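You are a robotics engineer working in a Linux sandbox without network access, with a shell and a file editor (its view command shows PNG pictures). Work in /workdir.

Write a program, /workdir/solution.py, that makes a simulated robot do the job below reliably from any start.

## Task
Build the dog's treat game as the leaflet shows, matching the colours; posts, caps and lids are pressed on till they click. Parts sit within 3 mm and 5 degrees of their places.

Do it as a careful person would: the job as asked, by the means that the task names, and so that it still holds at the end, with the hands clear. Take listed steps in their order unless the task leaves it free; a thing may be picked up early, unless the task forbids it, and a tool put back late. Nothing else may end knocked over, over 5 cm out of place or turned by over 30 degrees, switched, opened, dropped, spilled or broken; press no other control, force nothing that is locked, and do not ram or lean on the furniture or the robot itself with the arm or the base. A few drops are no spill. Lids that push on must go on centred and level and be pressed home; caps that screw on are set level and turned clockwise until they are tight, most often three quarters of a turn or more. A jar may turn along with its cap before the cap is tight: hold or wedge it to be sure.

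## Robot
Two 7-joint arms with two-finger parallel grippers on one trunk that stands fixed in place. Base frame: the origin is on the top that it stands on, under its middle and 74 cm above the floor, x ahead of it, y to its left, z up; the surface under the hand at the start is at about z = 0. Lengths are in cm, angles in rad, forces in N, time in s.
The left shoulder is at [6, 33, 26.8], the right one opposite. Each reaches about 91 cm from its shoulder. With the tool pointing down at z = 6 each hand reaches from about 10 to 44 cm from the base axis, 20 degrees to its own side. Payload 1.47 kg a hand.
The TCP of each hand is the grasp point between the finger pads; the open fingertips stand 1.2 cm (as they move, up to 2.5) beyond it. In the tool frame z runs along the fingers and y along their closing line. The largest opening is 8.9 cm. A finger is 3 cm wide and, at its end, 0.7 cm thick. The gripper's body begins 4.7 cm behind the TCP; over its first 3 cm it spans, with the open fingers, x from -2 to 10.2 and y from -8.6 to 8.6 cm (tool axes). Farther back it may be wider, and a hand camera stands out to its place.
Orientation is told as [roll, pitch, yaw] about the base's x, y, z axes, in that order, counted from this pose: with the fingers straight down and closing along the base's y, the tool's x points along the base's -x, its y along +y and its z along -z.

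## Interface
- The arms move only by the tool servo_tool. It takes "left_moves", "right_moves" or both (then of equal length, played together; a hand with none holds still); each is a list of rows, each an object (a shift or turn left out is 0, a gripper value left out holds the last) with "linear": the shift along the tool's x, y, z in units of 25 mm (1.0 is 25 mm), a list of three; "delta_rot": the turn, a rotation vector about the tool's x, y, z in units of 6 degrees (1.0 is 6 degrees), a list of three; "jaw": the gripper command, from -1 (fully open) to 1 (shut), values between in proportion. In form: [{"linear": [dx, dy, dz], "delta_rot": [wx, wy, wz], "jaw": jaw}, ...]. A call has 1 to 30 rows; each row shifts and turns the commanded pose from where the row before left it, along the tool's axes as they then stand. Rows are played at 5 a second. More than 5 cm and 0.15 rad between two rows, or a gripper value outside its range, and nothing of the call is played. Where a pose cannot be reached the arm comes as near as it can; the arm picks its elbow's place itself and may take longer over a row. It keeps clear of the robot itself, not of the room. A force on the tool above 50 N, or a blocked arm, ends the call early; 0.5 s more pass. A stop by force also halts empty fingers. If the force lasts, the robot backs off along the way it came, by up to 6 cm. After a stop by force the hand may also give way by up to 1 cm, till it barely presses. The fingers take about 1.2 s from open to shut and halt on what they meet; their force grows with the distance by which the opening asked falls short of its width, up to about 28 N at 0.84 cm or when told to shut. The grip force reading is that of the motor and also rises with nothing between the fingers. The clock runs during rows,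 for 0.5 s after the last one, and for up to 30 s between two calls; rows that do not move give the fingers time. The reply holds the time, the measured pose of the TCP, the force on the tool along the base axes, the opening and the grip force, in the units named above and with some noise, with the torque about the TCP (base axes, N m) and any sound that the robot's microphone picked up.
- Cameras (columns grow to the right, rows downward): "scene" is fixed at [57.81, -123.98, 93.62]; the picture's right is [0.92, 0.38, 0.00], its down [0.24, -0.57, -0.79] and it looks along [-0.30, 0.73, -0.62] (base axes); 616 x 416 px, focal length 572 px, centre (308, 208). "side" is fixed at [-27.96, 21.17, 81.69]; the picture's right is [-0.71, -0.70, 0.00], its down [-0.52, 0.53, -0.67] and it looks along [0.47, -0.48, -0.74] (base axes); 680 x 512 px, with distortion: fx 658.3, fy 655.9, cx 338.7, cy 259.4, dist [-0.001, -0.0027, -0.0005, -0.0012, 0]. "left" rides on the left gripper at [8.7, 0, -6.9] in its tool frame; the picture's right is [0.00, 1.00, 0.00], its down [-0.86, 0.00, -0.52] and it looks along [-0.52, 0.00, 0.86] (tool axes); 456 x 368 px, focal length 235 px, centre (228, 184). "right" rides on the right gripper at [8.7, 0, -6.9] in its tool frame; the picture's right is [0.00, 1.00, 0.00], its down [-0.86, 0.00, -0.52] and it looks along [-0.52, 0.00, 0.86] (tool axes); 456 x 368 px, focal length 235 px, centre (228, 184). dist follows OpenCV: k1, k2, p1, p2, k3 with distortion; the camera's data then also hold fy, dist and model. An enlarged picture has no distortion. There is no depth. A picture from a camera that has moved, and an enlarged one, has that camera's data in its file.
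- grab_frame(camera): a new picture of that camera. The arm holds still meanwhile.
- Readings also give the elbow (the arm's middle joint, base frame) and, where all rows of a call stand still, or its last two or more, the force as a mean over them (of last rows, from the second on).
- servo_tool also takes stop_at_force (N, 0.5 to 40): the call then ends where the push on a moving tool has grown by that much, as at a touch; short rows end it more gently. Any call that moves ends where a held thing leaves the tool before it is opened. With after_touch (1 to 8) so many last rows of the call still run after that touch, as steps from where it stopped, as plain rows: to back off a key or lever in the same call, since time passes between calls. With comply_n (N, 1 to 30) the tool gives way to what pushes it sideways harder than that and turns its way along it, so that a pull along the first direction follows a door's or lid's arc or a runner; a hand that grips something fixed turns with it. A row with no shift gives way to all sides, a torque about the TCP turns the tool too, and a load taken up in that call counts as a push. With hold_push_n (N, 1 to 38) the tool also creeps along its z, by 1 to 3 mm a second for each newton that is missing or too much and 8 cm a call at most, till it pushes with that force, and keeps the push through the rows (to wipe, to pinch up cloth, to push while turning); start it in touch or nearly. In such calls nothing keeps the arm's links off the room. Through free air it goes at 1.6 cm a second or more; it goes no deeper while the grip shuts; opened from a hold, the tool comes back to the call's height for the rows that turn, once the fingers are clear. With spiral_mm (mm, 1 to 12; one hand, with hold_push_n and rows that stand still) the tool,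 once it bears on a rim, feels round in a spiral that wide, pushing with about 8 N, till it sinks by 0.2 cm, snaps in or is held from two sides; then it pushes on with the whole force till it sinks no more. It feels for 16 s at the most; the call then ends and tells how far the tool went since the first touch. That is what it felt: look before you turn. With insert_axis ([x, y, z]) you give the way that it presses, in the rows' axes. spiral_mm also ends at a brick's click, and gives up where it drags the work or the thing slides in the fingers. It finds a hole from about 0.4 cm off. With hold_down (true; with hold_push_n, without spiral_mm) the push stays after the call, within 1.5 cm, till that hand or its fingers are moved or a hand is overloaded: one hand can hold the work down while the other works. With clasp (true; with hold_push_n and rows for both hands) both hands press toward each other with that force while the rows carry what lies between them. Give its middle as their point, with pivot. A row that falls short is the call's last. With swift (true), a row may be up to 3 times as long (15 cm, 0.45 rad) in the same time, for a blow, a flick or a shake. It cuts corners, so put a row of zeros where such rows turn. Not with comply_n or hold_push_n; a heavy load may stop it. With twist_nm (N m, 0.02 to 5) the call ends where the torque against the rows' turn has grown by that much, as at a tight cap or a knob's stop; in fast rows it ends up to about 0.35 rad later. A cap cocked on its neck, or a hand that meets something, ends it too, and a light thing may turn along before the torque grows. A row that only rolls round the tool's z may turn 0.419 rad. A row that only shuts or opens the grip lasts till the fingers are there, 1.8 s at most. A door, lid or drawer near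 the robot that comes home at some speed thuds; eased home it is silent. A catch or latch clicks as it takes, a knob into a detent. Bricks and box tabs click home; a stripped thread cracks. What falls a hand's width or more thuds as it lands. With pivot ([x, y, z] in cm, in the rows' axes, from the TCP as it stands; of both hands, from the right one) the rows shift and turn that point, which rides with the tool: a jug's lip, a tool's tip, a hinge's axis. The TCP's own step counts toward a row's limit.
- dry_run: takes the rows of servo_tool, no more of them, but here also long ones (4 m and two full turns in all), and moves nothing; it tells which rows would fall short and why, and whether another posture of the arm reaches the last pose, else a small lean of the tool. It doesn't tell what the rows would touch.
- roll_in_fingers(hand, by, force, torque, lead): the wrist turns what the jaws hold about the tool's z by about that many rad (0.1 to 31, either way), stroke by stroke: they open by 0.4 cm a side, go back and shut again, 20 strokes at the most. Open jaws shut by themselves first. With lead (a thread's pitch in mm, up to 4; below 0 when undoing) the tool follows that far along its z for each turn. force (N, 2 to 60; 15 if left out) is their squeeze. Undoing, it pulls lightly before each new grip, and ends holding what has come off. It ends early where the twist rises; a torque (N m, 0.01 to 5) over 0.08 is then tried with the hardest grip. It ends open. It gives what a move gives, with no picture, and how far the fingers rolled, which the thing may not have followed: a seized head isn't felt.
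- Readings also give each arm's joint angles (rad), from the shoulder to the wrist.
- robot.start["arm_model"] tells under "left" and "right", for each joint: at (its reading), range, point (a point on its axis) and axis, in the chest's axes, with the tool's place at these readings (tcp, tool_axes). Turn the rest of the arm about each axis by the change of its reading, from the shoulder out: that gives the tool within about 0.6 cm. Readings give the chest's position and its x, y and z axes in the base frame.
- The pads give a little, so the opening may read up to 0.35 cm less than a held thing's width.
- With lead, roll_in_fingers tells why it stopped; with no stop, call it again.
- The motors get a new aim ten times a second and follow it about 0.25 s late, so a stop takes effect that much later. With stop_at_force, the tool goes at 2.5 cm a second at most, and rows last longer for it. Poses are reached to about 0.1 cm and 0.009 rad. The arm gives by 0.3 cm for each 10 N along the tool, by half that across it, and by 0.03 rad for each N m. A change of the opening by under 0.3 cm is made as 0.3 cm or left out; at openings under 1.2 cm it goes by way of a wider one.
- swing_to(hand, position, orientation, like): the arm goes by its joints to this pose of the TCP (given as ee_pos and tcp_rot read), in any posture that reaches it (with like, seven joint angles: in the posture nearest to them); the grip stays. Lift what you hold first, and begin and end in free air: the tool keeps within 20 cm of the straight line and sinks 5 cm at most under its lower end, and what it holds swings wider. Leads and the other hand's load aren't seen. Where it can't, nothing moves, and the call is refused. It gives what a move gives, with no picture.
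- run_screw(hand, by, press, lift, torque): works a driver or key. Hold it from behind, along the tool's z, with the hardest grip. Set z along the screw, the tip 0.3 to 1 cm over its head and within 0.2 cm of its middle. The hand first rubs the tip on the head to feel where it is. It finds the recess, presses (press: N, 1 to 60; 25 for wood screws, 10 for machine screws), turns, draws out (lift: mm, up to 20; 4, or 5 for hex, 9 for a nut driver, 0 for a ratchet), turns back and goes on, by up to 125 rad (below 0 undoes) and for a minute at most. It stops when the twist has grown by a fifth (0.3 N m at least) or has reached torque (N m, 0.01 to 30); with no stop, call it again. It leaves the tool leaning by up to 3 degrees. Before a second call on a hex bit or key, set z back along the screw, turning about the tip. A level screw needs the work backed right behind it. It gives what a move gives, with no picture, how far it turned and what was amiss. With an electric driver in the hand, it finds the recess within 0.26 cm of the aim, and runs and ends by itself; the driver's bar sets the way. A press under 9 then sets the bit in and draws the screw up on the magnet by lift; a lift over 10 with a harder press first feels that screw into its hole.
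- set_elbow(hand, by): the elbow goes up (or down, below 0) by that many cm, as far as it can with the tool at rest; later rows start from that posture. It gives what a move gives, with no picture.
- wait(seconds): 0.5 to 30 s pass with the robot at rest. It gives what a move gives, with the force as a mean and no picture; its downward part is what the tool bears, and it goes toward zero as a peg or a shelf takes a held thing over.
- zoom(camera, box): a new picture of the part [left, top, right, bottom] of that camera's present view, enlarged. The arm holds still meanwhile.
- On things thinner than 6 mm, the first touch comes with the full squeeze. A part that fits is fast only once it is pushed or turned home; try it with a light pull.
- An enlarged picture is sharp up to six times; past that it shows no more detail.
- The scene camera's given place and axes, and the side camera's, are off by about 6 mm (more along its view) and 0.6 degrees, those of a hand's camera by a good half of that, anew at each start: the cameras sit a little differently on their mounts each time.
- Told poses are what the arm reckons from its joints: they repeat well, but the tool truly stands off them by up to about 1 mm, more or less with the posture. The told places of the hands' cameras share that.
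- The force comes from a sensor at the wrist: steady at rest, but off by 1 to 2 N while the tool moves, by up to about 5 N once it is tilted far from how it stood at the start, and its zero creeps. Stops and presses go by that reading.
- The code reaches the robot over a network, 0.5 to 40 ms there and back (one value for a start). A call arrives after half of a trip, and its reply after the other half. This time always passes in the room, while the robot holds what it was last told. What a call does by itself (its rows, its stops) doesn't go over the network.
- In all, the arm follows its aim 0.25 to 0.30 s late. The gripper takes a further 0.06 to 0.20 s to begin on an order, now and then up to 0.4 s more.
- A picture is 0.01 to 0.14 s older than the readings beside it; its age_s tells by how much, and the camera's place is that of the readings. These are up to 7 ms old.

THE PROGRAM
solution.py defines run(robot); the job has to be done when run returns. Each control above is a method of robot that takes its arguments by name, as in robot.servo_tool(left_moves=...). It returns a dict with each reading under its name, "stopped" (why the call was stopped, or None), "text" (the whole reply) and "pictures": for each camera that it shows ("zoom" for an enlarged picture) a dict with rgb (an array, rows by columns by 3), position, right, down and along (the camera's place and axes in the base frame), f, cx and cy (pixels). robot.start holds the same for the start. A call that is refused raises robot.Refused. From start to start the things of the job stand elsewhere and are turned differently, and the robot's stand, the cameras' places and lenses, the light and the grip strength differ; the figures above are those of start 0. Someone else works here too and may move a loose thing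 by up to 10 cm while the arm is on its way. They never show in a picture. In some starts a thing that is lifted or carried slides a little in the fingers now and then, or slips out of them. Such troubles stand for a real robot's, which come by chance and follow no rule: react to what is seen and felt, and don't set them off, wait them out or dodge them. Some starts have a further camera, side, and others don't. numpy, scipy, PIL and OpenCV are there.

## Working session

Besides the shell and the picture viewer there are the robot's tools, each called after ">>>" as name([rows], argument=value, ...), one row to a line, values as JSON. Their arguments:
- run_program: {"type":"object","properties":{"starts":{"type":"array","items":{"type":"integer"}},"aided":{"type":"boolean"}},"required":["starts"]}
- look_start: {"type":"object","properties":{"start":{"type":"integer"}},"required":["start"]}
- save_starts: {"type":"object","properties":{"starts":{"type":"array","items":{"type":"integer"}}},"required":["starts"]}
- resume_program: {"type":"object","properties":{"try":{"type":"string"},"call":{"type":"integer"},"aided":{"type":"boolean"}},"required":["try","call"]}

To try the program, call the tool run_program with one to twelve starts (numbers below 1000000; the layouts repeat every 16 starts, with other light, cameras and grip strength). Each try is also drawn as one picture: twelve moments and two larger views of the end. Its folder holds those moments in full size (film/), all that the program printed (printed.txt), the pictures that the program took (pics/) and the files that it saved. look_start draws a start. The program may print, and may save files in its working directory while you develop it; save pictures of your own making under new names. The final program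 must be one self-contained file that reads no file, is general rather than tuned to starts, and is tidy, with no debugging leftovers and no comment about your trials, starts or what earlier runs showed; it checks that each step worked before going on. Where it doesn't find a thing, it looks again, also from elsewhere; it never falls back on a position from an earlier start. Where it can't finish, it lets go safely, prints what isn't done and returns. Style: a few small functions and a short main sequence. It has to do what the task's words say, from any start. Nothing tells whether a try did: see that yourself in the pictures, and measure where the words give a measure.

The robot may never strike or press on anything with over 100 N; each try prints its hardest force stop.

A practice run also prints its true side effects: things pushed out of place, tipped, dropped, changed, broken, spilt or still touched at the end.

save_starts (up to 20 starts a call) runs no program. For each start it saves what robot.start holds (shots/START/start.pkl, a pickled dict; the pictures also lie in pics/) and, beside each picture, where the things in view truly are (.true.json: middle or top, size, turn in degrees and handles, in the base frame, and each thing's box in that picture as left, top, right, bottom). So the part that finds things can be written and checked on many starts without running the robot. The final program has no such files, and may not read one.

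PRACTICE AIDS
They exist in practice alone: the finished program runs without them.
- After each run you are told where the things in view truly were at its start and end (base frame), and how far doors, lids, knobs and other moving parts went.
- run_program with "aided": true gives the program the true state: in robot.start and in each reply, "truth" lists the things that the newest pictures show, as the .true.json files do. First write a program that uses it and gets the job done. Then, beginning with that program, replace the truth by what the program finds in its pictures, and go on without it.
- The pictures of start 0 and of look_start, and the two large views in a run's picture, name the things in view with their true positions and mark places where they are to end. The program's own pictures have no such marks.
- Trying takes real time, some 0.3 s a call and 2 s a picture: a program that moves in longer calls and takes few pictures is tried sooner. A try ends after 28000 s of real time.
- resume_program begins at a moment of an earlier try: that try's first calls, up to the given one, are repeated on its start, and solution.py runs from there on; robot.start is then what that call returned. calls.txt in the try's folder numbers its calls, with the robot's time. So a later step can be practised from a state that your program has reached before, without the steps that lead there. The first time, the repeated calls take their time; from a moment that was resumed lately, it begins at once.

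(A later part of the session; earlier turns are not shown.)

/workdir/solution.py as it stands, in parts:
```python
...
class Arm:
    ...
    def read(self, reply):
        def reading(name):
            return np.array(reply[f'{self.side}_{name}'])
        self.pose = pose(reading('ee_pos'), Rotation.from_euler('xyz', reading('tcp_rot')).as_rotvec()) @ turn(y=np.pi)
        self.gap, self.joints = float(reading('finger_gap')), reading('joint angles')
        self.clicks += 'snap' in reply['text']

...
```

```bash
cd /workdir; cat src/a_geometry.py src/b_kit.py
```

```text
"""Builds the dog's treat game: posts, tubes, caps, lids and cups, in the leaflet's order.

Lengths are in cm, angles in rad. A pose is a 4 x 4 matrix.
"""
from contextlib import suppress
from dataclasses import dataclass
from functools import lru_cache, partial
from itertools import product

import cv2
import numpy as np
from numpy.linalg import inv, norm
from scipy.optimize import least_squares
from scipy.spatial import ConvexHull
from scipy.spatial.transform import Rotation


# ---------------------------------------------------------------- geometry

def pose(position=(0, 0, 0), turn=(0, 0, 0)):
    """The pose with this position and this rotation vector."""
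    T = np.eye(4)
    T[:3, :3], T[:3, 3] = Rotation.from_rotvec(turn).as_matrix(), position
    return T


def shift(x=0., y=0., z=0.):
    return pose((x, y, z))


def turn(x=0., y=0., z=0.):
    return pose(turn=(x, y, z))


def turn_of(T):
    return Rotation.from_matrix(T[:3, :3]).as_rotvec()


def heading_of(direction):
    return np.arctan2(direction[1], direction[0])


def moved(T, points):
    return np.asarray(points) @ T[:3, :3].T + T[:3, 3]


def unlike(A, B):
    """How much two poses differ: 1 for 15 cm, or for 20 degrees."""
    return norm((A - B)[:3, 3]) / 15 + norm((A - B)[:3, :3]) / 0.5


def wrap(angle):
    return (angle + np.pi) % (2 * np.pi) - np.pi


def box(xs, ys, zs):
    return np.array(list(product(xs, ys, zs)), float)


def lathe(*rings, n=36):
    """Points on circles about z, each given as (radius, height)."""
    a = np.arange(n) * 2 * np.pi / n
    return np.vstack([np.c_[r * np.cos(a), r * np.sin(a), np.full(n, z)] for r, z in rings])


def faces_of(points):
    """The planes that bound the points' convex hull."""
    return np.unique(ConvexHull(points).equations.round(3), axis=0)


def outside(faces, points):
    """How far each point lies outside each plane."""
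    return points @ faces[:, :3].T + faces[:, 3]


def hides(faces, eye, points):
    """Whether that convex solid is in the way from the eye to each point."""
    a, b = outside(faces, eye), outside(faces, points)
    crossing = a / (a - b + 1e-12)
    return np.where(a >= b, crossing, 0).max(1) < np.minimum(np.where(a < b, crossing, 1).min(1), 1)


def hand_pose(position, heading, tilt=0.):
    """Fingers down, the camera's side toward heading; tilt leans the fingers that way."""
    return pose(position, (0, 0, heading)) @ turn(x=np.pi) @ turn(y=tilt)


# ---------------------------------------------------------------- the kit and the hand
# A part's frame has its origin in the middle of its foot, z up and x along its slot or pins.
# The board's x runs along the row of sockets.

SOCKETS = {'red': -9.6, 'yellow': 0., 'blue': 9.6}
SOCKET_ROW, WELL_ROW, BOARD_TOP = 4., -4.32, 2.7


@dataclass
class Kind:
    symmetry: int           # turns about z that leave it the same; 0 for a round one
    width: float = 0.       # between the fingers
    grip: float = 0.        # height down to which the fingertips take it
    seat: float = 0.        # height of its foot in the finished game
    depth: float = 0.       # how far it sinks from the first touch to there
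    edge: float = 0.        # from its axis to the edge that goes in first; below 0 if it goes over its mate
    hover: float = 0.       # from this far above, the camera sees it and its place apart
    press_gap: float = 0.   # opening of the fingertips that press it home; 0 if it does not click
    most_tilt: float = 0.8  # of the hand that puts it in
    on_side: float = 90.    # its tilt, in degrees, when it has fallen over


KINDS = {
    'board': Kind(1),
    'post': Kind(2, 3.0, 9.0, 0.9, 1.8, 2.12, 12., 1.3),
    'tube': Kind(2, 4.4, 6.6, 4.1, 2.65, 0., 7.5),
    'cap': Kind(4, 3.8, 0.25, 11.7, 1.2, -2.2, 6.5, 1.3, most_tilt=0.65),
    'lid': Kind(0, 5.0, 0.25, 13.05, 1.05, -2.25, 8.5, 2.2, most_tilt=0.35),
    'cup': Kind(0, 1.86, 3.3, 1.9, 0.8, 2.5, 11., most_tilt=0.95, on_side=115.),
}


@dataclass
class Piece:
    """A convex solid, or a hole in one, whose outline is looked for in the pictures."""
    corners: np.ndarray
    colour: str
    hole: bool = False
    shows: tuple = (True, False)    # whether it shows on a standing thing (True), on a lying one (False)


def square(half, *heights):
    return box((-half, half), (-half, half), heights)


def board_pieces(colour):
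    pieces = [Piece(box((-14.5, 14.5), (-8.5, 8.5), (0.3, BOARD_TOP)), colour)]
    for name, x in SOCKETS.items():
        pieces += [Piece(square(half, BOARD_TOP) + (x, SOCKET_ROW, 0), name, hole)
                   for half, hole in ((2.2, False), (1.56, True))]
        pieces.append(Piece(lathe((2.63, BOARD_TOP)) + (x, WELL_ROW, 0), 'pale', hole=True))
    return pieces


def tube_pieces(colour):
    bosses = [moved(shift(z=6.5) @ turn(y=side * np.pi / 2), lathe((0.8, 2.15), (0.8, 3.1))) for side in (1, -1)]
    return [Piece(lathe((2.2, 0), (2.2, 0.8)), colour), Piece(lathe((2.2, 0), (2.2, 10)), colour, shows=(False,)),
            Piece(lathe((1.93, 10)), colour, hole=True, shows=(True,)),
            *[Piece(corners, colour, shows=(True,)) for corners in (lathe((2.2, 10)), *bosses)]]


TUBE_MOUTH = faces_of(lathe((2, 9.6), (2, 9.7), n=12))  # no outline shows through it

SHAPES = {
    'board': board_pieces,
    'post': lambda colour: [Piece(square(1.486, 0.01, 11.99), colour)],
    'tube': tube_pieces,
    'cap': lambda colour: [Piece(square(1.885, 0.01, 1.99), colour)],
    'lid': lambda colour: [Piece(lathe((2.5, 0), (2.5, 1.5)), colour)],
    'cup': lambda colour: [Piece(lathe((2.5, 0), (2.5, 1.2), (1.7, 3.1)), colour),
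                           Piece(lathe((0.93, 3), (0.93, 4.6)), colour)],
}


def marks(name):
    """What the outline does not tell: a face's normal, points on a hollow in it and points beside them."""
    if name == 'post':
        cuts = [((0, 0, 1), box((-1.2, -0.9, 0.9, 1.2), [0], [12]))]
        cuts += [((x, 0, 0), box([1.5 * x], [0], (10.4, 10.8, 11.2, 11.6))) for x in (1, -1)]
        return [(normal, cut, cut + (0, 1, 0), cut - (0, 1, 0)) for normal, cut in cuts]
    if name == 'cap':
        ring = np.vstack([moved(turn(z=i * np.pi / 2), box([1], (-0.6, 0, 0.6), [0])) for i in range(4)])
        return [((0, 0, -1), 1.3 * ring, 1.72 * ring)]
    return [((0, 0, -1), lathe((1.95, 0)), lathe((2.36, 0)))] if name == 'lid' else []


class Thing:
    def __init__(self, name, colour, place=None):
        self.name, self.colour, self.kind = name, colour, KINDS[name]
        self.pieces = SHAPES[name](colour)
        self.corners = np.vstack([piece.corners for piece in self.pieces])
        self.middle, self.height = (self.corners.min(0) + self.corners.max(0)) / 2, self.corners[:, 2].max()
        pins = box((-4.5, 4.5), (0,), (6.5,)) if name == 'tube' else self.corners[:0]
        self.faces = faces_of(np.vstack([self.corners, pins]))
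        self.place = None if place is None else shift(*place, self.kind.seat)   # on the board
        self.local = self.base = None   # once it is built in, its base is the board and it moves with that
        self.taken_from = None          # its pose when it was last picked up
        self.presses, self.clicked, self.done = 0, False, False

    def __str__(self):
        return self.name if self.name in ('board', 'tube') else f'{self.colour} {self.name}'

    @property
    def pose(self):
        return self.base.pose @ self.local if self.base else self.local

    @pose.setter
    def pose(self, T):
        self.local = inv(self.base.pose) @ T if self.base else T

    def rest_on(self, base):
        self.base, self.pose = base, self.pose

    def centre(self):
        return moved(self.pose, self.middle)

    def points(self):
        """Points all over it, where it now is."""
        return moved(self.pose, np.vstack([self.corners * (1, 1, share) for share in np.linspace(0, 1, 6)]))

    def upright(self):
        return self.pose[2, 2] > 0.9

    def lowest(self):
        return moved(self.pose, self.corners)[:, 2].min()

    def in_well(self):
        return 1.5 < self.lowest() < BOARD_TOP - 0.1

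    def rests(self):
        """Poses in which it can lie on the table, with its middle over the origin."""
        tilts = (0, self.kind.on_side, 180)[:3 if self.name == 'cup' else 2]
        poses = [turn(x=np.radians(tilt)) @ shift(*-self.middle) for tilt in tilts]
        return [shift(z=-moved(T, self.corners)[:, 2].min()) @ T for T in poses]

    def lean(self):
        """The turn, in its own frame, that would lay it flat."""
        up = self.pose[2, :3]
        side = np.pi / 2 * round(heading_of(up) / (np.pi / 2)) if self.name in ('post', 'cap') else heading_of(up)
        ups = [moved(turn(z=side) @ turn(y=tilt), (0, 0, 1)) for tilt in np.radians((0, self.kind.on_side, 180))]
        return np.cross(max(ups, key=up.dot), up)

    def settle(self, tolerance=0.12):
        """Lays it flat on the table or the board, if it is within that angle of lying so."""
        if norm(self.lean()) < tolerance:
            self.pose = self.pose @ shift(*self.middle) @ turn(*self.lean()) @ shift(*-self.middle)
        level = 0 if self.lowest() < 2 else BOARD_TOP
        if self.lowest() < level + 0.9:
            self.pose = shift(z=level - self.lowest()) @ self.pose

    def hull(self):
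        return self.faces @ inv(self.pose)


def parts_in_order():
    sockets = [(colour, (x, SOCKET_ROW)) for colour, x in SOCKETS.items()]
    between = [(x / 2, SOCKET_ROW) for x in SOCKETS.values() if x]
    return ([Thing('post', *socket) for socket in sockets] + [Thing('tube', 'pale', place) for place in between]
            + [Thing('cap', *socket) for socket in sockets] + [Thing('lid', 'orange', place) for place in between]
            + [Thing('cup', 'green', (x, WELL_ROW)) for x in SOCKETS.values()])


def alike(part, T):
    """The poses in which the part would look the same as at T."""
    n = part.kind.symmetry or 48
    return [T @ turn(z=2 * np.pi * i / n) for i in range(n)]


def tip_depth(gap):
    """How far the fingertips stand beyond the TCP."""
    return np.interp(gap, (1.8, 3.8, 5, 6.5, 8.9), (2.5, 2.4, 2.26, 1.97, 1.2))


def finger_boxes(gap):
    """The fingers as ranges of x, y and z in the tool's frame."""
    y, tip = gap / 2, tip_depth(gap)
    one = [((-1.5, 1.5), (y, y + 0.8), (tip - 1.7, tip)), ((-1.5, 1.5), (y, y + 1.9), (tip - 4.2, tip - 1.7)),
           ((-2, 2), (y, y + 4.2), (-8, tip - 4.7))]
    return one + [(xs, (-ys[1], -ys[0]), zs) for xs, ys, zs in one]


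WRIST_POINTS = box((-4, 0, 4), np.linspace(-9.5, 9.5, 7), (-4, 0, 4))

# The robot's fixed body: the foot, plate and leaning pole of its trunk, and the columns of its arms.
BODY = [faces_of(points) for points in (
    lathe((5, 0), (5, 4.5), (3.5, 9), n=12), box((-14, 7.2), (-2.7, 2.7), (9, 10.4)),
    moved(shift(-0.8, 0, 10) @ turn(y=-0.22), lathe((1.6, 0), (1.6, 80), n=8)),
    *[lathe((6.4, 0), (4, 30), n=12) + (6, y, 0) for y in (33, -33)])]


def room_to_body(points):
    return min(outside(faces, points).max(1).min() for faces in BODY)


@lru_cache
def hand_points(gap):
    """Points that fill the fingers, the hand's body, its camera and the knuckles."""
    y = np.interp(gap, (0, 3, 8.9), (5.2, 6.6, 8.7))
    body = [((-6.2, 4), (-6, 6), (-22, -7.7)), ((2, 10.2), (-2.2, 2.2), (-13, -4.7)), ((-1, 1), (-y, y), (-7, -4))]
    return np.vstack([box(*(np.linspace(a, b, min(5, int((b - a) / 0.9) + 2)) for a, b in ranges))
                      for ranges in finger_boxes(gap) + body])
```

```bash
cd /workdir; cat src/c_vision.py; cat dev/build.py; cat dev/lg.sh; cat dev/brief.sh
```

```text
# ---------------------------------------------------------------- seeing

# Typical values of log(red / green) and log(blue / green).
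COLOURS = {
    'grey': [(0, 0), (-0.07, 0.04), (0.04, -0.08), (-0.06, 0.2)],
    'table': [(-0.16, 0.09), (-0.24, 0.17)],
    'wood': [(0.14, -0.24), (0.21, -0.38), (0.28, -0.5)],
    'red': [(0.55, 0.02), (0.95, -0.1)],
    'orange': [(0.38, -0.33), (0.46, -0.62), (0.56, -0.95)],
    'yellow': [(0.11, -0.6), (0.16, -1.05)],
    'green': [(-0.45, -0.28), (-0.8, -0.52), (-0.3, -0.6)],
    'blue': [(-0.29, 0.38), (-0.58, 0.54)],
}
TABLE_HUE = np.array([-0.2, 0.12])


def hues_of(rgb):
    logs = np.log(cv2.GaussianBlur(np.float32(rgb), (0, 0), 0.7) + 6)
    return logs[..., ::2] - logs[..., 1:2]


def commonest_hue(rgb):
    """Of the hues that the table could have under a colour cast, the one that the picture shows most."""
    counts = np.histogramdd((hues_of(rgb) - TABLE_HUE).reshape(-1, 2), 61, [(-0.305, 0.305)] * 2)[0]
    peak = np.unravel_index(cv2.GaussianBlur(counts, (0, 0), 2).argmax(), counts.shape)
    return TABLE_HUE + (np.array(peak) - 30) / 100


def colour_maps(rgb, table_hue):
    """For each colour, 1 where it shows. The table, which has about that hue, tells the camera's colour cast."""
    hues = hues_of(rgb)
    table = norm(hues - table_hue, axis=2) < 0.13
    a, b = np.moveaxis(hues + TABLE_HUE - (np.median(hues[table], 0) if table.mean() > 0.2 else table_hue), 2, 0)
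    nearest = np.argmin([np.min([np.hypot(a - p, b - q) for p, q in typical], 0) for typical in COLOURS.values()], 0)
    return {name: np.float32(nearest == i) for i, name in enumerate(COLOURS)}


def camera_pose(picture):
    axes = np.array([picture['right'], picture['down'], picture['along']]).T
    return pose(picture['position'], Rotation.from_matrix(axes).as_rotvec())


def sample(image, uv):
    uv = np.float32(uv)
    flat = uv.reshape(-1, uv.shape[-2], 2)
    values = [cv2.remap(image, flat[i:i + 30000], None, cv2.INTER_LINEAR) for i in range(0, len(flat), 30000)]
    return np.concatenate(values).reshape(uv.shape[:-1] + image.shape[2:])


class View:
    """A picture with its camera, and each pixel's colour by name."""

    def __init__(self, picture, arm=None):
        self.arm, self.told = arm, camera_pose(picture)
        self.f, self.centre = picture['f'], np.array([picture['cx'], picture['cy']]) - 0.5
        self.rgb = cv2.GaussianBlur(np.float32(picture['rgb']), (0, 0), 0.7)
        self.size = np.array(self.rgb.shape[1::-1])
        self.maps = colour_maps(picture['rgb'], np.median(arm.table_hues, 0) if arm else TABLE_HUE)
        self.maps['pale'] = np.log(self.rgb.min(2) + 10) / 0.3
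        fingers = [moved(arm.pose, box(*ranges)) for ranges in finger_boxes(arm.gap + 0.2)] if arm else []
        self.fingers = [faces_of(corners) for corners in fingers]
        self.clear = np.ones(self.size[::-1], np.float32)   # 0 where the fingers hide the scene
        for corners in fingers and [*fingers, np.vstack(fingers[2::3])]:
            cv2.fillConvexPoly(self.clear, self.polygon(corners), 0)

    def camera(self):
        return self.told @ self.arm.mount_error if self.arm else self.told

    def project(self, points):
        q = moved(inv(self.camera()), points)
        return q[..., :2] / np.maximum(q[..., 2:], 0.5) * self.f + self.centre

    def shows(self, uv, margin=3):
        return ((uv > margin) & (uv < self.size - 1 - margin)).all(-1)

    def sees(self, points):
        """The share of these points that is in the picture, and not behind the fingers or the robot's body."""
        hidden = np.any([hides(faces, self.told[:3, 3], points) for faces in BODY], 0)
        return np.mean(sample(self.clear, self.project(points)) * ~hidden)

    def scale(self, point):
        """Pixels for each cm at that point."""
        return self.f / norm(point - self.told[:3, 3])

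    def polygon(self, points):
        return cv2.convexHull(np.int32(np.clip(self.project(points), -3e4, 3e4).round()))

    def paint(self, things):
        """For each pixel the number of the colour that these things should give it."""
        image, eye = np.zeros(self.size[::-1], np.uint8), self.told[:3, 3]
        for thing in sorted(things, key=lambda thing: (thing.name != 'board', -norm(thing.centre() - eye))):
            for piece in thing.pieces if thing.name != 'tube' else []:
                number = 0 if piece.hole else list(COLOURS).index(piece.colour)
                cv2.fillConvexPoly(image, self.polygon(moved(thing.pose, piece.corners)), number)
        return image

    def outline(self, thing, others):
        """Yields each piece's colour, the points of its outline that should show, and their outward normals."""
        painted = self.paint([thing, *others])
        near = [other.hull() for other in others if norm(other.centre() - thing.centre()) < 30]
        if thing.name == 'tube' and thing.upright():
            near.append(TUBE_MOUTH @ inv(thing.pose))
        for piece in [piece for piece in thing.pieces if (abs(thing.pose[2, 2]) > 0.7) in piece.shows]:
            uv = self.project(moved(thing.pose, piece.corners))
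            order = cv2.convexHull(np.float32(uv), returnPoints=False)[:, 0]
            uv, corners = uv[order], piece.corners[np.r_[order, order[0]]]
            length = np.r_[0, np.cumsum(norm(np.diff(corners, axis=0), axis=1))]
            along = np.arange(0.1, length[-1], max(0.2, length[-1] / 150))
            points = np.column_stack([np.interp(along, length, c) for c in corners.T])
            way = (np.roll(uv, -1, 0) - uv)[np.searchsorted(length, along) - 1]
            normals = way[:, ::-1] * (1, -1) / (norm(way, axis=1)[:, None] + 1e-9) * (-1 if piece.hole else 1)
            placed = moved(thing.pose, points)
            uv = self.project(placed)
            keep = self.shows(uv, 5)
            for faces in self.fingers + BODY + near:
                keep &= ~hides(faces, self.camera()[:3, 3], placed)
            if piece.colour != 'pale':
                beside = np.int32((uv + 3 * normals)[keep].round())
                keep[keep] = painted[beside[:, 1], beside[:, 0]] != list(COLOURS).index(piece.colour)
            if keep.any():
                yield piece.colour, points[keep], normals[keep]

    def edges(self, uv, normals, colour, reach):
        """Where that colour ends along each normal, within reach pixels, and whether it does."""
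        steps = np.arange(-reach - 3, reach + 3.1, 0.5)
        rays = uv[:, None] + normals[:, None] * steps[:, None]
        values = sample(self.maps[colour], rays)
        drop = np.clip(values[:, :-6] - values[:, 6:], 0, None)
        best = np.argmax(np.minimum(drop, 1) * (1 - 0.5 * (steps[3:-3] / (reach + 2)) ** 2) + 0.01 * drop, 1)
        found = drop[np.arange(len(uv)), best] > (0.2 if colour == 'pale' else 0.45)
        rgb = sample(self.rgb, rays)
        contrast, at = norm(rgb[:, 2:] - rgb[:, :-2], axis=2) ** 3, steps[3:-3][best]
        for _ in range(2):
            weights = contrast * (abs(steps[1:-1] - at[:, None]) <= 1.6) + 1e-9
            at = weights @ steps[1:-1] / weights.sum(1)
        return uv + normals * at[:, None], found & self.shows(uv + normals * at[:, None])

    def evidence(self, colour, known, around):
        """For each pixel: 1 where it speaks for a further thing of that colour, -1 where against."""
        maps = self.maps
        if colour == 'pale':
            scale, pale = self.scale(around), maps['pale']
            usual = cv2.medianBlur(np.uint8(pale * 12), min(int(12 * scale), 250) | 1) / np.float32(12)
            white = np.uint8(pale > np.median(pale[self.clear > 0]) + 1.2)
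            _, labels, stats, _ = cv2.connectedComponentsWithStats(white)
            large = cv2.dilate(white * (stats[labels, cv2.CC_STAT_AREA] > 90 * scale ** 2), np.ones((5, 5)))
            paler = (pale - usual) * (maps['table'] + maps['grey']) * (1 - large)
            return np.clip(cv2.dilate(paler, np.ones((3, 3))) * 2 - 0.5, -0.5, 1) * self.clear
        votes = 1.2 * maps[colour] - 0.2 - 0.8 * (maps['table'] + (colour != 'wood') * maps['wood'])
        taken = np.uint8(self.paint(known) == list(COLOURS).index(colour))
        return votes * (cv2.dilate(taken, np.ones((5, 5))) == 0) * self.clear


# How far a thing may be off its expected pose: shifts along x, y and z, and turns about them.
ON_TABLE = (1, 1, 0.05, 0.003, 0.003, 0.3)
ROUGHLY = (1, 1, 0.3, 0.05, 0.05, 0.3)
ANYHOW = (1.5, 1.5, 1.5, 0.3, 0.3, 0.3)
SEATED = (0.1, 0.1, 0.1, 0.015, 0.015, 0.03)
IN_HAND = (0.5, 0.1, 0.3, 0.01, 0.1, 0.015)
ROLLS_IN_HAND = (0.5, 0.1, 0.3, 0.015, 0.1, 0.15)


def at_rest(part):
    """The spread for a loose part; it is wider if the part leans on something."""
    return ROUGHLY if part.pose is not None and norm(part.lean()) > 0.1 else ON_TABLE


def fit(thing, views, others, spread, reach=0.6, axes=np.eye(4), riders=(), camera_spread=()):
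    """Moves the thing till its outline lies on the edges seen; returns the share of it that does.

    The riders move along and count as a part of it. With camera_spread the error in the mounting
    of the views' camera is found too.
    """
    frame, spread = pose(thing.centre(), turn_of(axes)), np.r_[spread, camera_spread]
    start, x, share = inv(frame) @ thing.pose, np.zeros(len(spread)), 0.

    def misses(x):
        thing.pose = frame @ pose(x[:3], x[3:6]) @ start
        if camera_spread:
            views[0].arm.mount_error = pose(x[6:9], x[9:])
        return np.concatenate([((view.project(moved(member.pose, points)) - edges) * normals).sum(1)
                               for view, member, points, normals, edges in seen]) / scales

    def residuals(x):
        miss, soft = misses(x), np.maximum(reach / 5, 0.4 / scales)
        tamed = np.sign(miss) * soft * np.sqrt(np.log1p((miss / soft) ** 2))
        return np.r_[tamed / np.maximum(0.015, 0.3 / scales) * np.sqrt(30 / len(miss)), x / spread]

    for reach in (reach, reach / 2, 0.2, 0.1):
        seen, scales, wanted = [], [], 0
        for view, member in product(views, (thing, *riders)):
            scale = view.scale(member.centre())
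            rest = [other for other in (thing, *others) if other is not member]
            for colour, points, normals in view.outline(member, rest):
                uv = view.project(moved(member.pose, points))
                edges, found = view.edges(uv, normals, colour, max(2, round(reach * scale)))
                seen.append((view, member, points[found], normals[found], edges[found]))
                scales += [scale] * found.sum()
                wanted += len(points)
        if len(scales) < 12:
            return 0.
        scales = np.array(scales)
        x = least_squares(residuals, x, x_scale=spread, max_nfev=25, ftol=1e-4).x
        share = np.sum(abs(misses(x)) < np.maximum(0.06, 1.2 / scales)) / wanted
    return share


def probes(thing, rest):
    """Groups of points on the thing: the colour that should show, the points, and how to sum them up."""
    if thing.name == 'tube':
        wall = lathe((2.07, 10), n=14) if abs(rest[2, 2]) > 0.7 else box((-1.4, 0, 1.4), [0], (2, 4, 6, 8, 9.4))
        pins = box((-3.8, -2.9, -2.4, 2.4, 2.9, 3.8), [0], [6.5])
        return [('pale', points, np.mean) for points in (wall, lathe((1.5, 0.5), n=8), pins)]
    groups = []
    for piece in thing.pieces:
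        middle = piece.corners.mean(0)
        corners = piece.corners[::max(1, len(piece.corners) // 12)] - middle
        if piece.colour == thing.colour:
            points = np.vstack([middle + corners * size for size in (0.85, 0.55, 0.2)])
            groups += [(piece.colour, points, np.mean)] * (3 if thing.name == 'board' else 1)
        elif not piece.hole:
            groups.append((piece.colour, middle + lathe((1.2, 0), (1.9, 0), (2.6, 0), n=8), np.max))
    return groups


def search(thing, views, others, around, radius, rest=np.eye(4), heights=(0,), least=0.2):
    """Yields the likeliest poses of the thing lying like rest at one of these heights, best first."""
    groups = probes(thing, rest)
    votes = [{colour: view.evidence(colour, others, around) for colour in {group[0] for group in groups}}
             for view in views]
    line = np.arange(-radius, radius, 1.2 if thing.name == 'board' else 0.5)
    places = box(line + around[0], line + around[1], heights)
    for other in others:
        places = places[outside(other.hull(), places + (0, 0, 1)).max(1) > 0.8]

    def scores(places, T, groups):
        total, weight = 0., 0.6
        for view, vote in zip(views, votes):
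            for colour, points, sum_up in groups:
                uv = view.project(places[:, None] + moved(T, points))
                total += sum_up(sample(vote[colour], uv), 1) / len(groups)
                weight += sample(view.clear, uv).mean(1) / len(groups)
        return total / weight

    colour, points, _ = groups[0]
    if thing.name != 'tube' or abs(rest[2, 2]) < 0.7:
        points = points.mean(0) + (points - points.mean(0))[::2] * 0.4
    places = places[np.argsort(-scores(places, rest, [(colour, points, np.mean)]))[:500 * min(4, len(heights))]]
    symmetry = thing.kind.symmetry if abs(rest[2, 2]) > 0.7 else 1
    turns = [turn(z=yaw) @ rest for yaw in np.arange(0, 2 * np.pi / symmetry, np.pi / 18)] if symmetry else [rest]
    table = np.array([scores(places, T, groups) for T in turns])
    least = max(least, 0.7 * table.max())
    log('   search', thing, table.max())  #D
    for _ in range(3):
        i, j = np.unravel_index(np.argmax(table), table.shape)
        if table[i, j] > least:
            yield pose(places[j]) @ turns[i]
        table[:, norm(places - places[j], axis=1) < 5] = 0


def fit_best(thing, starts, views, *arguments, **options):
    """Fits the thing from each of these poses and keeps the best, or the first if that is nearly as good."""
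    results = [(0., 0., thing.pose)]
    for i, thing.pose in enumerate(starts):
        share = fit(thing, views, *arguments, **options) * (thing.lowest() > -1)
        share *= min(1, max(view.sees(moved(thing.pose, thing.corners)) for view in views) / 0.6)
        results.append((share * (1 if i else 1.1), share, thing.pose))
    _, share, thing.pose = max(results, key=lambda result: result[0])
    return share


def orient(part, views):
    """Of the poses with the same outline, gives the part the one whose slot or hollow is seen where it should be."""
    def score(T):
        total = 0.
        for view, (normal, *points) in product(views, marks(part.name)):
            ray = view.told[:3, 3] - moved(T, points[0][0])
            hollow, *beside = np.log(sample(view.rgb, view.project(moved(T, points))).max(2) + 10)
            total += (max(0, T[:3, :3] @ normal @ ray / norm(ray) - 0.1) * view.sees(moved(T, np.vstack(points)))
                      * (min(np.median(abs((hollow - beside).sum(0))), 0.3) - 0.08))
        return total

    flip = shift(z=part.height) @ turn(x=np.pi)
    poses = [part.pose @ T for T in (np.eye(4), turn(z=np.pi / 2), flip, flip @ turn(z=np.pi / 2))]
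    log('orient', part, np.array([score(T) for T in poses]))  #D
    part.pose = max(poses[:4 if part.name == 'post' else 3], key=lambda T: score(T) + 0.007 * (T is poses[0]))
import sys,glob
s=''.join(open(f).read() for f in sorted(glob.glob('/workdir/src/*.py')))
if 'final' in sys.argv: s=''.join(l for l in s.splitlines(True) if not l.rstrip().endswith('#D'))
else: s+=open('/workdir/dev/debug.py').read()
for f in sys.argv[1:]:
    if f.endswith('.py'): s+='\n\n'+open(f).read()
open('/workdir/solution.py','w').write(s); compile(s,'solution.py','exec'); print(len(s.splitlines()),'lines')
#!/bin/bash
cut -c1-${2:-190} runs/$1/log.txt | grep -v '^   search\|^find\|^orient\|^error\|^over\|^dipped\|^righted\|^lowered\|board 0\.\|^mount\|^carry\|^   dry 11' | sed -E 's/; another posture.*//; s/ hand would fall short: row [0-9, ]*\(row [0-9]+//; s/ +/ /g'
#!/bin/bash
# brief.sh run [starts]: the story of each try in a few lines
r=$1; shift
for d in $( [ $# -gt 0 ] && for s in "$@"; do echo runs/${r}_start$s; done || ls -d runs/${r}_start* ); do
echo "## $d  $(grep ===== $d/log.txt | uniq | wc -l) parts  $(tail -1 $d/calls.txt)"
grep -E "DROP|TROUBLE|truth|False \[|out of place|   ! " $d/log.txt | grep -v "heard: snap" | grep -v "t=[0-9.]*  \['heard: thud" | sed -E 's/stopped in row [0-9]+ //; s/; the commanded.*//; s/ +/ /g' | cut -c1-150 | uniq
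grep -A3 Traceback $d/printed.txt >/dev/null && tail -4 $d/printed.txt
done
```

```bash
cd /workdir; cat dev/t4.py; diff -r src src_v8e && echo same; python3 dev/build.py; time python3 dev/t4.py $(seq 0 15) > dev/o_new2.txt 2>&1; diff <(cut -c1-70 dev/o_new.txt) <(cut -c1-70 dev/o_new2.txt) | head -40; cp dev/final_v7.py solution.py
```

```text
exec(open('/workdir/dev/lib.py').read())
def log(*a):
    global last; last=a
class R:
    class Refused(Exception): pass
Arm.read=lambda s,r:None; Arm.reaches=lambda s,p:True; Arm.arc=lambda *a:[]; Arm.park=lambda s,c:setattr(s,'parked',True)
R.start=None
class Free:
    free=np.ones((3,3),np.float32)
    def project(s,p): return np.ones((len(p),2))
for s in map(int,sys.argv[1:]):
    t0=time.time(); b=Bench(R); b.overviews=[Free()]; b.arms[0].parked=True
    f=sorted(glob.glob(f'runs/*_start{s}/trouble1.pkl'))
    if f: b.overviews=load_bench(f[-1])[0].overviews
    for a in b.arms: a.pose=np.eye(4); a.beyond=[]
    tr=truth(s)
    def P(q): return pose([*q['centre'][:2],0],(0,0,np.radians(q['yaw'])))
    b.board.pose=P([t for t in tr if 'board' in t['name']][0])
    for p in b.parts:
        q=[t for t in tr if t['name'].replace('post cap','cap').replace('treat ','')==str(p)][0]; tr.remove(q); p.pose=P(q)
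    out=[]
    for p in b.parts:
        try:
            pl=plan_move(b,p,False); pl.arm.parked=False
            if last[3]>2.5 or pl.arm.side=='left' or pl.move!='build': out.append(f"{p.name}{p.colour[0]}/{pl.arm.side[0]}:{last[3]:.0f}{pl.move if pl.move!='build' else ''}(t{np.arccos(min(1,-pl.grasp[2,2])):.2f},w{last[6][3]:.1f})")
        except Trouble as t: out.append(f'{p}:FAIL')
        p.base=b.board; p.pose=b.seat(p)
    print(s,'*' if f else '',*out,f'{time.time()-t0:.0f}s')
same
1549 lines
1,3c1,3
< 0  postr/r:3(t0.15,w1.0) cupg/r:6(t0.00,w2.1) cupg/r:7(t0.60,w1.5) 8s
< 1  cupg/r:3(t0.00,w2.4) 4s
< 2 * tubep/r:4(t0.30,w1.1) cupg/r:4(t0.00,w2.1) cupg/r:5(t0.00,w-2.4) 7
---
> 0 * postr/r:3(t0.15,w1.0) cupg/r:6(t0.00,w2.1) cupg/r:7(t0.60,w1.5) 19
> 1 * cupg/r:3(t0.00,w2.4) 7s
> 2 * tubep/r:4(t0.30,w1.1) cupg/r:4(t0.00,w2.1) cupg/r:5(t0.00,w-2.4) 8
5,10c5,10
< 4 * cupg/r:8(t0.75,w-1.4) cupg/r:6(t0.00,w-2.1) 11s
< 5  cupg/r:3(t0.00,w-2.5) 4s
< 6  postr/r:7(t0.00,w-0.5) tubep/r:3(t0.30,w1.2) 4s
< 7 * cupg/r:4(t0.30,w1.3) cupg/r:13(t0.90,w-1.7) 7s
< 8  cupg/r:3(t0.00,w2.5) 4s
< 9 * postr/r:11(t0.00,w1.3) cupg/r:3(t0.00,w-2.4) 5s
---
> 4 * cupg/r:8(t0.75,w-1.4) cupg/r:6(t0.00,w-2.1) 17s
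> 5 * cupg/r:3(t0.00,w-2.5) 9s
> 6 * postr/r:7(t0.00,w-0.5) tubep/r:3(t0.30,w1.2) 8s
> 7 * cupg/r:4(t0.30,w1.3) cupg/r:13(t0.90,w-1.7) 11s
> 8 * cupg/r:3(t0.00,w2.5) 6s
> 9 * postr/r:11(t0.00,w1.3) cupg/r:3(t0.00,w-2.4) 7s
12c12
< 11  4s
---
> 11 * 7s
14,16c14,16
< 13 * cupg/r:5(t0.00,w1.8) cupg/r:9(t0.75,w1.5) 9s
< 14 * cupg/r:7(t0.60,w-1.6) cupg/r:9(t0.75,w1.7) 9s
< 15  cupg/r:4(t0.00,w2.4) 5s
---
> 13 * cupg/r:5(t0.00,w1.8) cupg/r:9(t0.75,w1.5) 17s
> 14 * cupg/r:7(t0.60,w-1.6) cupg/r:9(t0.75,w1.7) 16s
> 15 * cupg/r:4(t0.00,w2.4) 10s
real	2m56.188s
user	2m55.765s
sys	0m0.183s
```

```bash
cd /workdir; python3 dev/build.py final; cp solution.py dev/final_v8.py; md5sum solution.py; awk 'length>120' solution.py | wc -l; grep -n "log(\|log_\|#D\|total = least" solution.py | grep -v "np.log" ; python3 - <<'E'
import ast,re
s=open('/workdir/solution.py').read()
t=ast.parse(s)
names=set()
for n in ast.walk(t):
    if isinstance(n,(ast.FunctionDef,ast.ClassDef)): names.add(n.name)
    if isinstance(n,ast.Name) and isinstance(n.ctx,ast.Store): names.add(n.id)
    if isinstance(n,ast.alias): names.add((n.asname or n.name))
for n in sorted(names):
    if len(re.findall(r'\b'+re.escape(n)+r'\b',s))<2: print('unused',n)
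E
```

```text
1485 lines
8ca6a1d85e048b6debf6c10f22e05758  solution.py
0
293:# Typical values of log(red / green) and log(blue / green).
unused __str__
unused run
```

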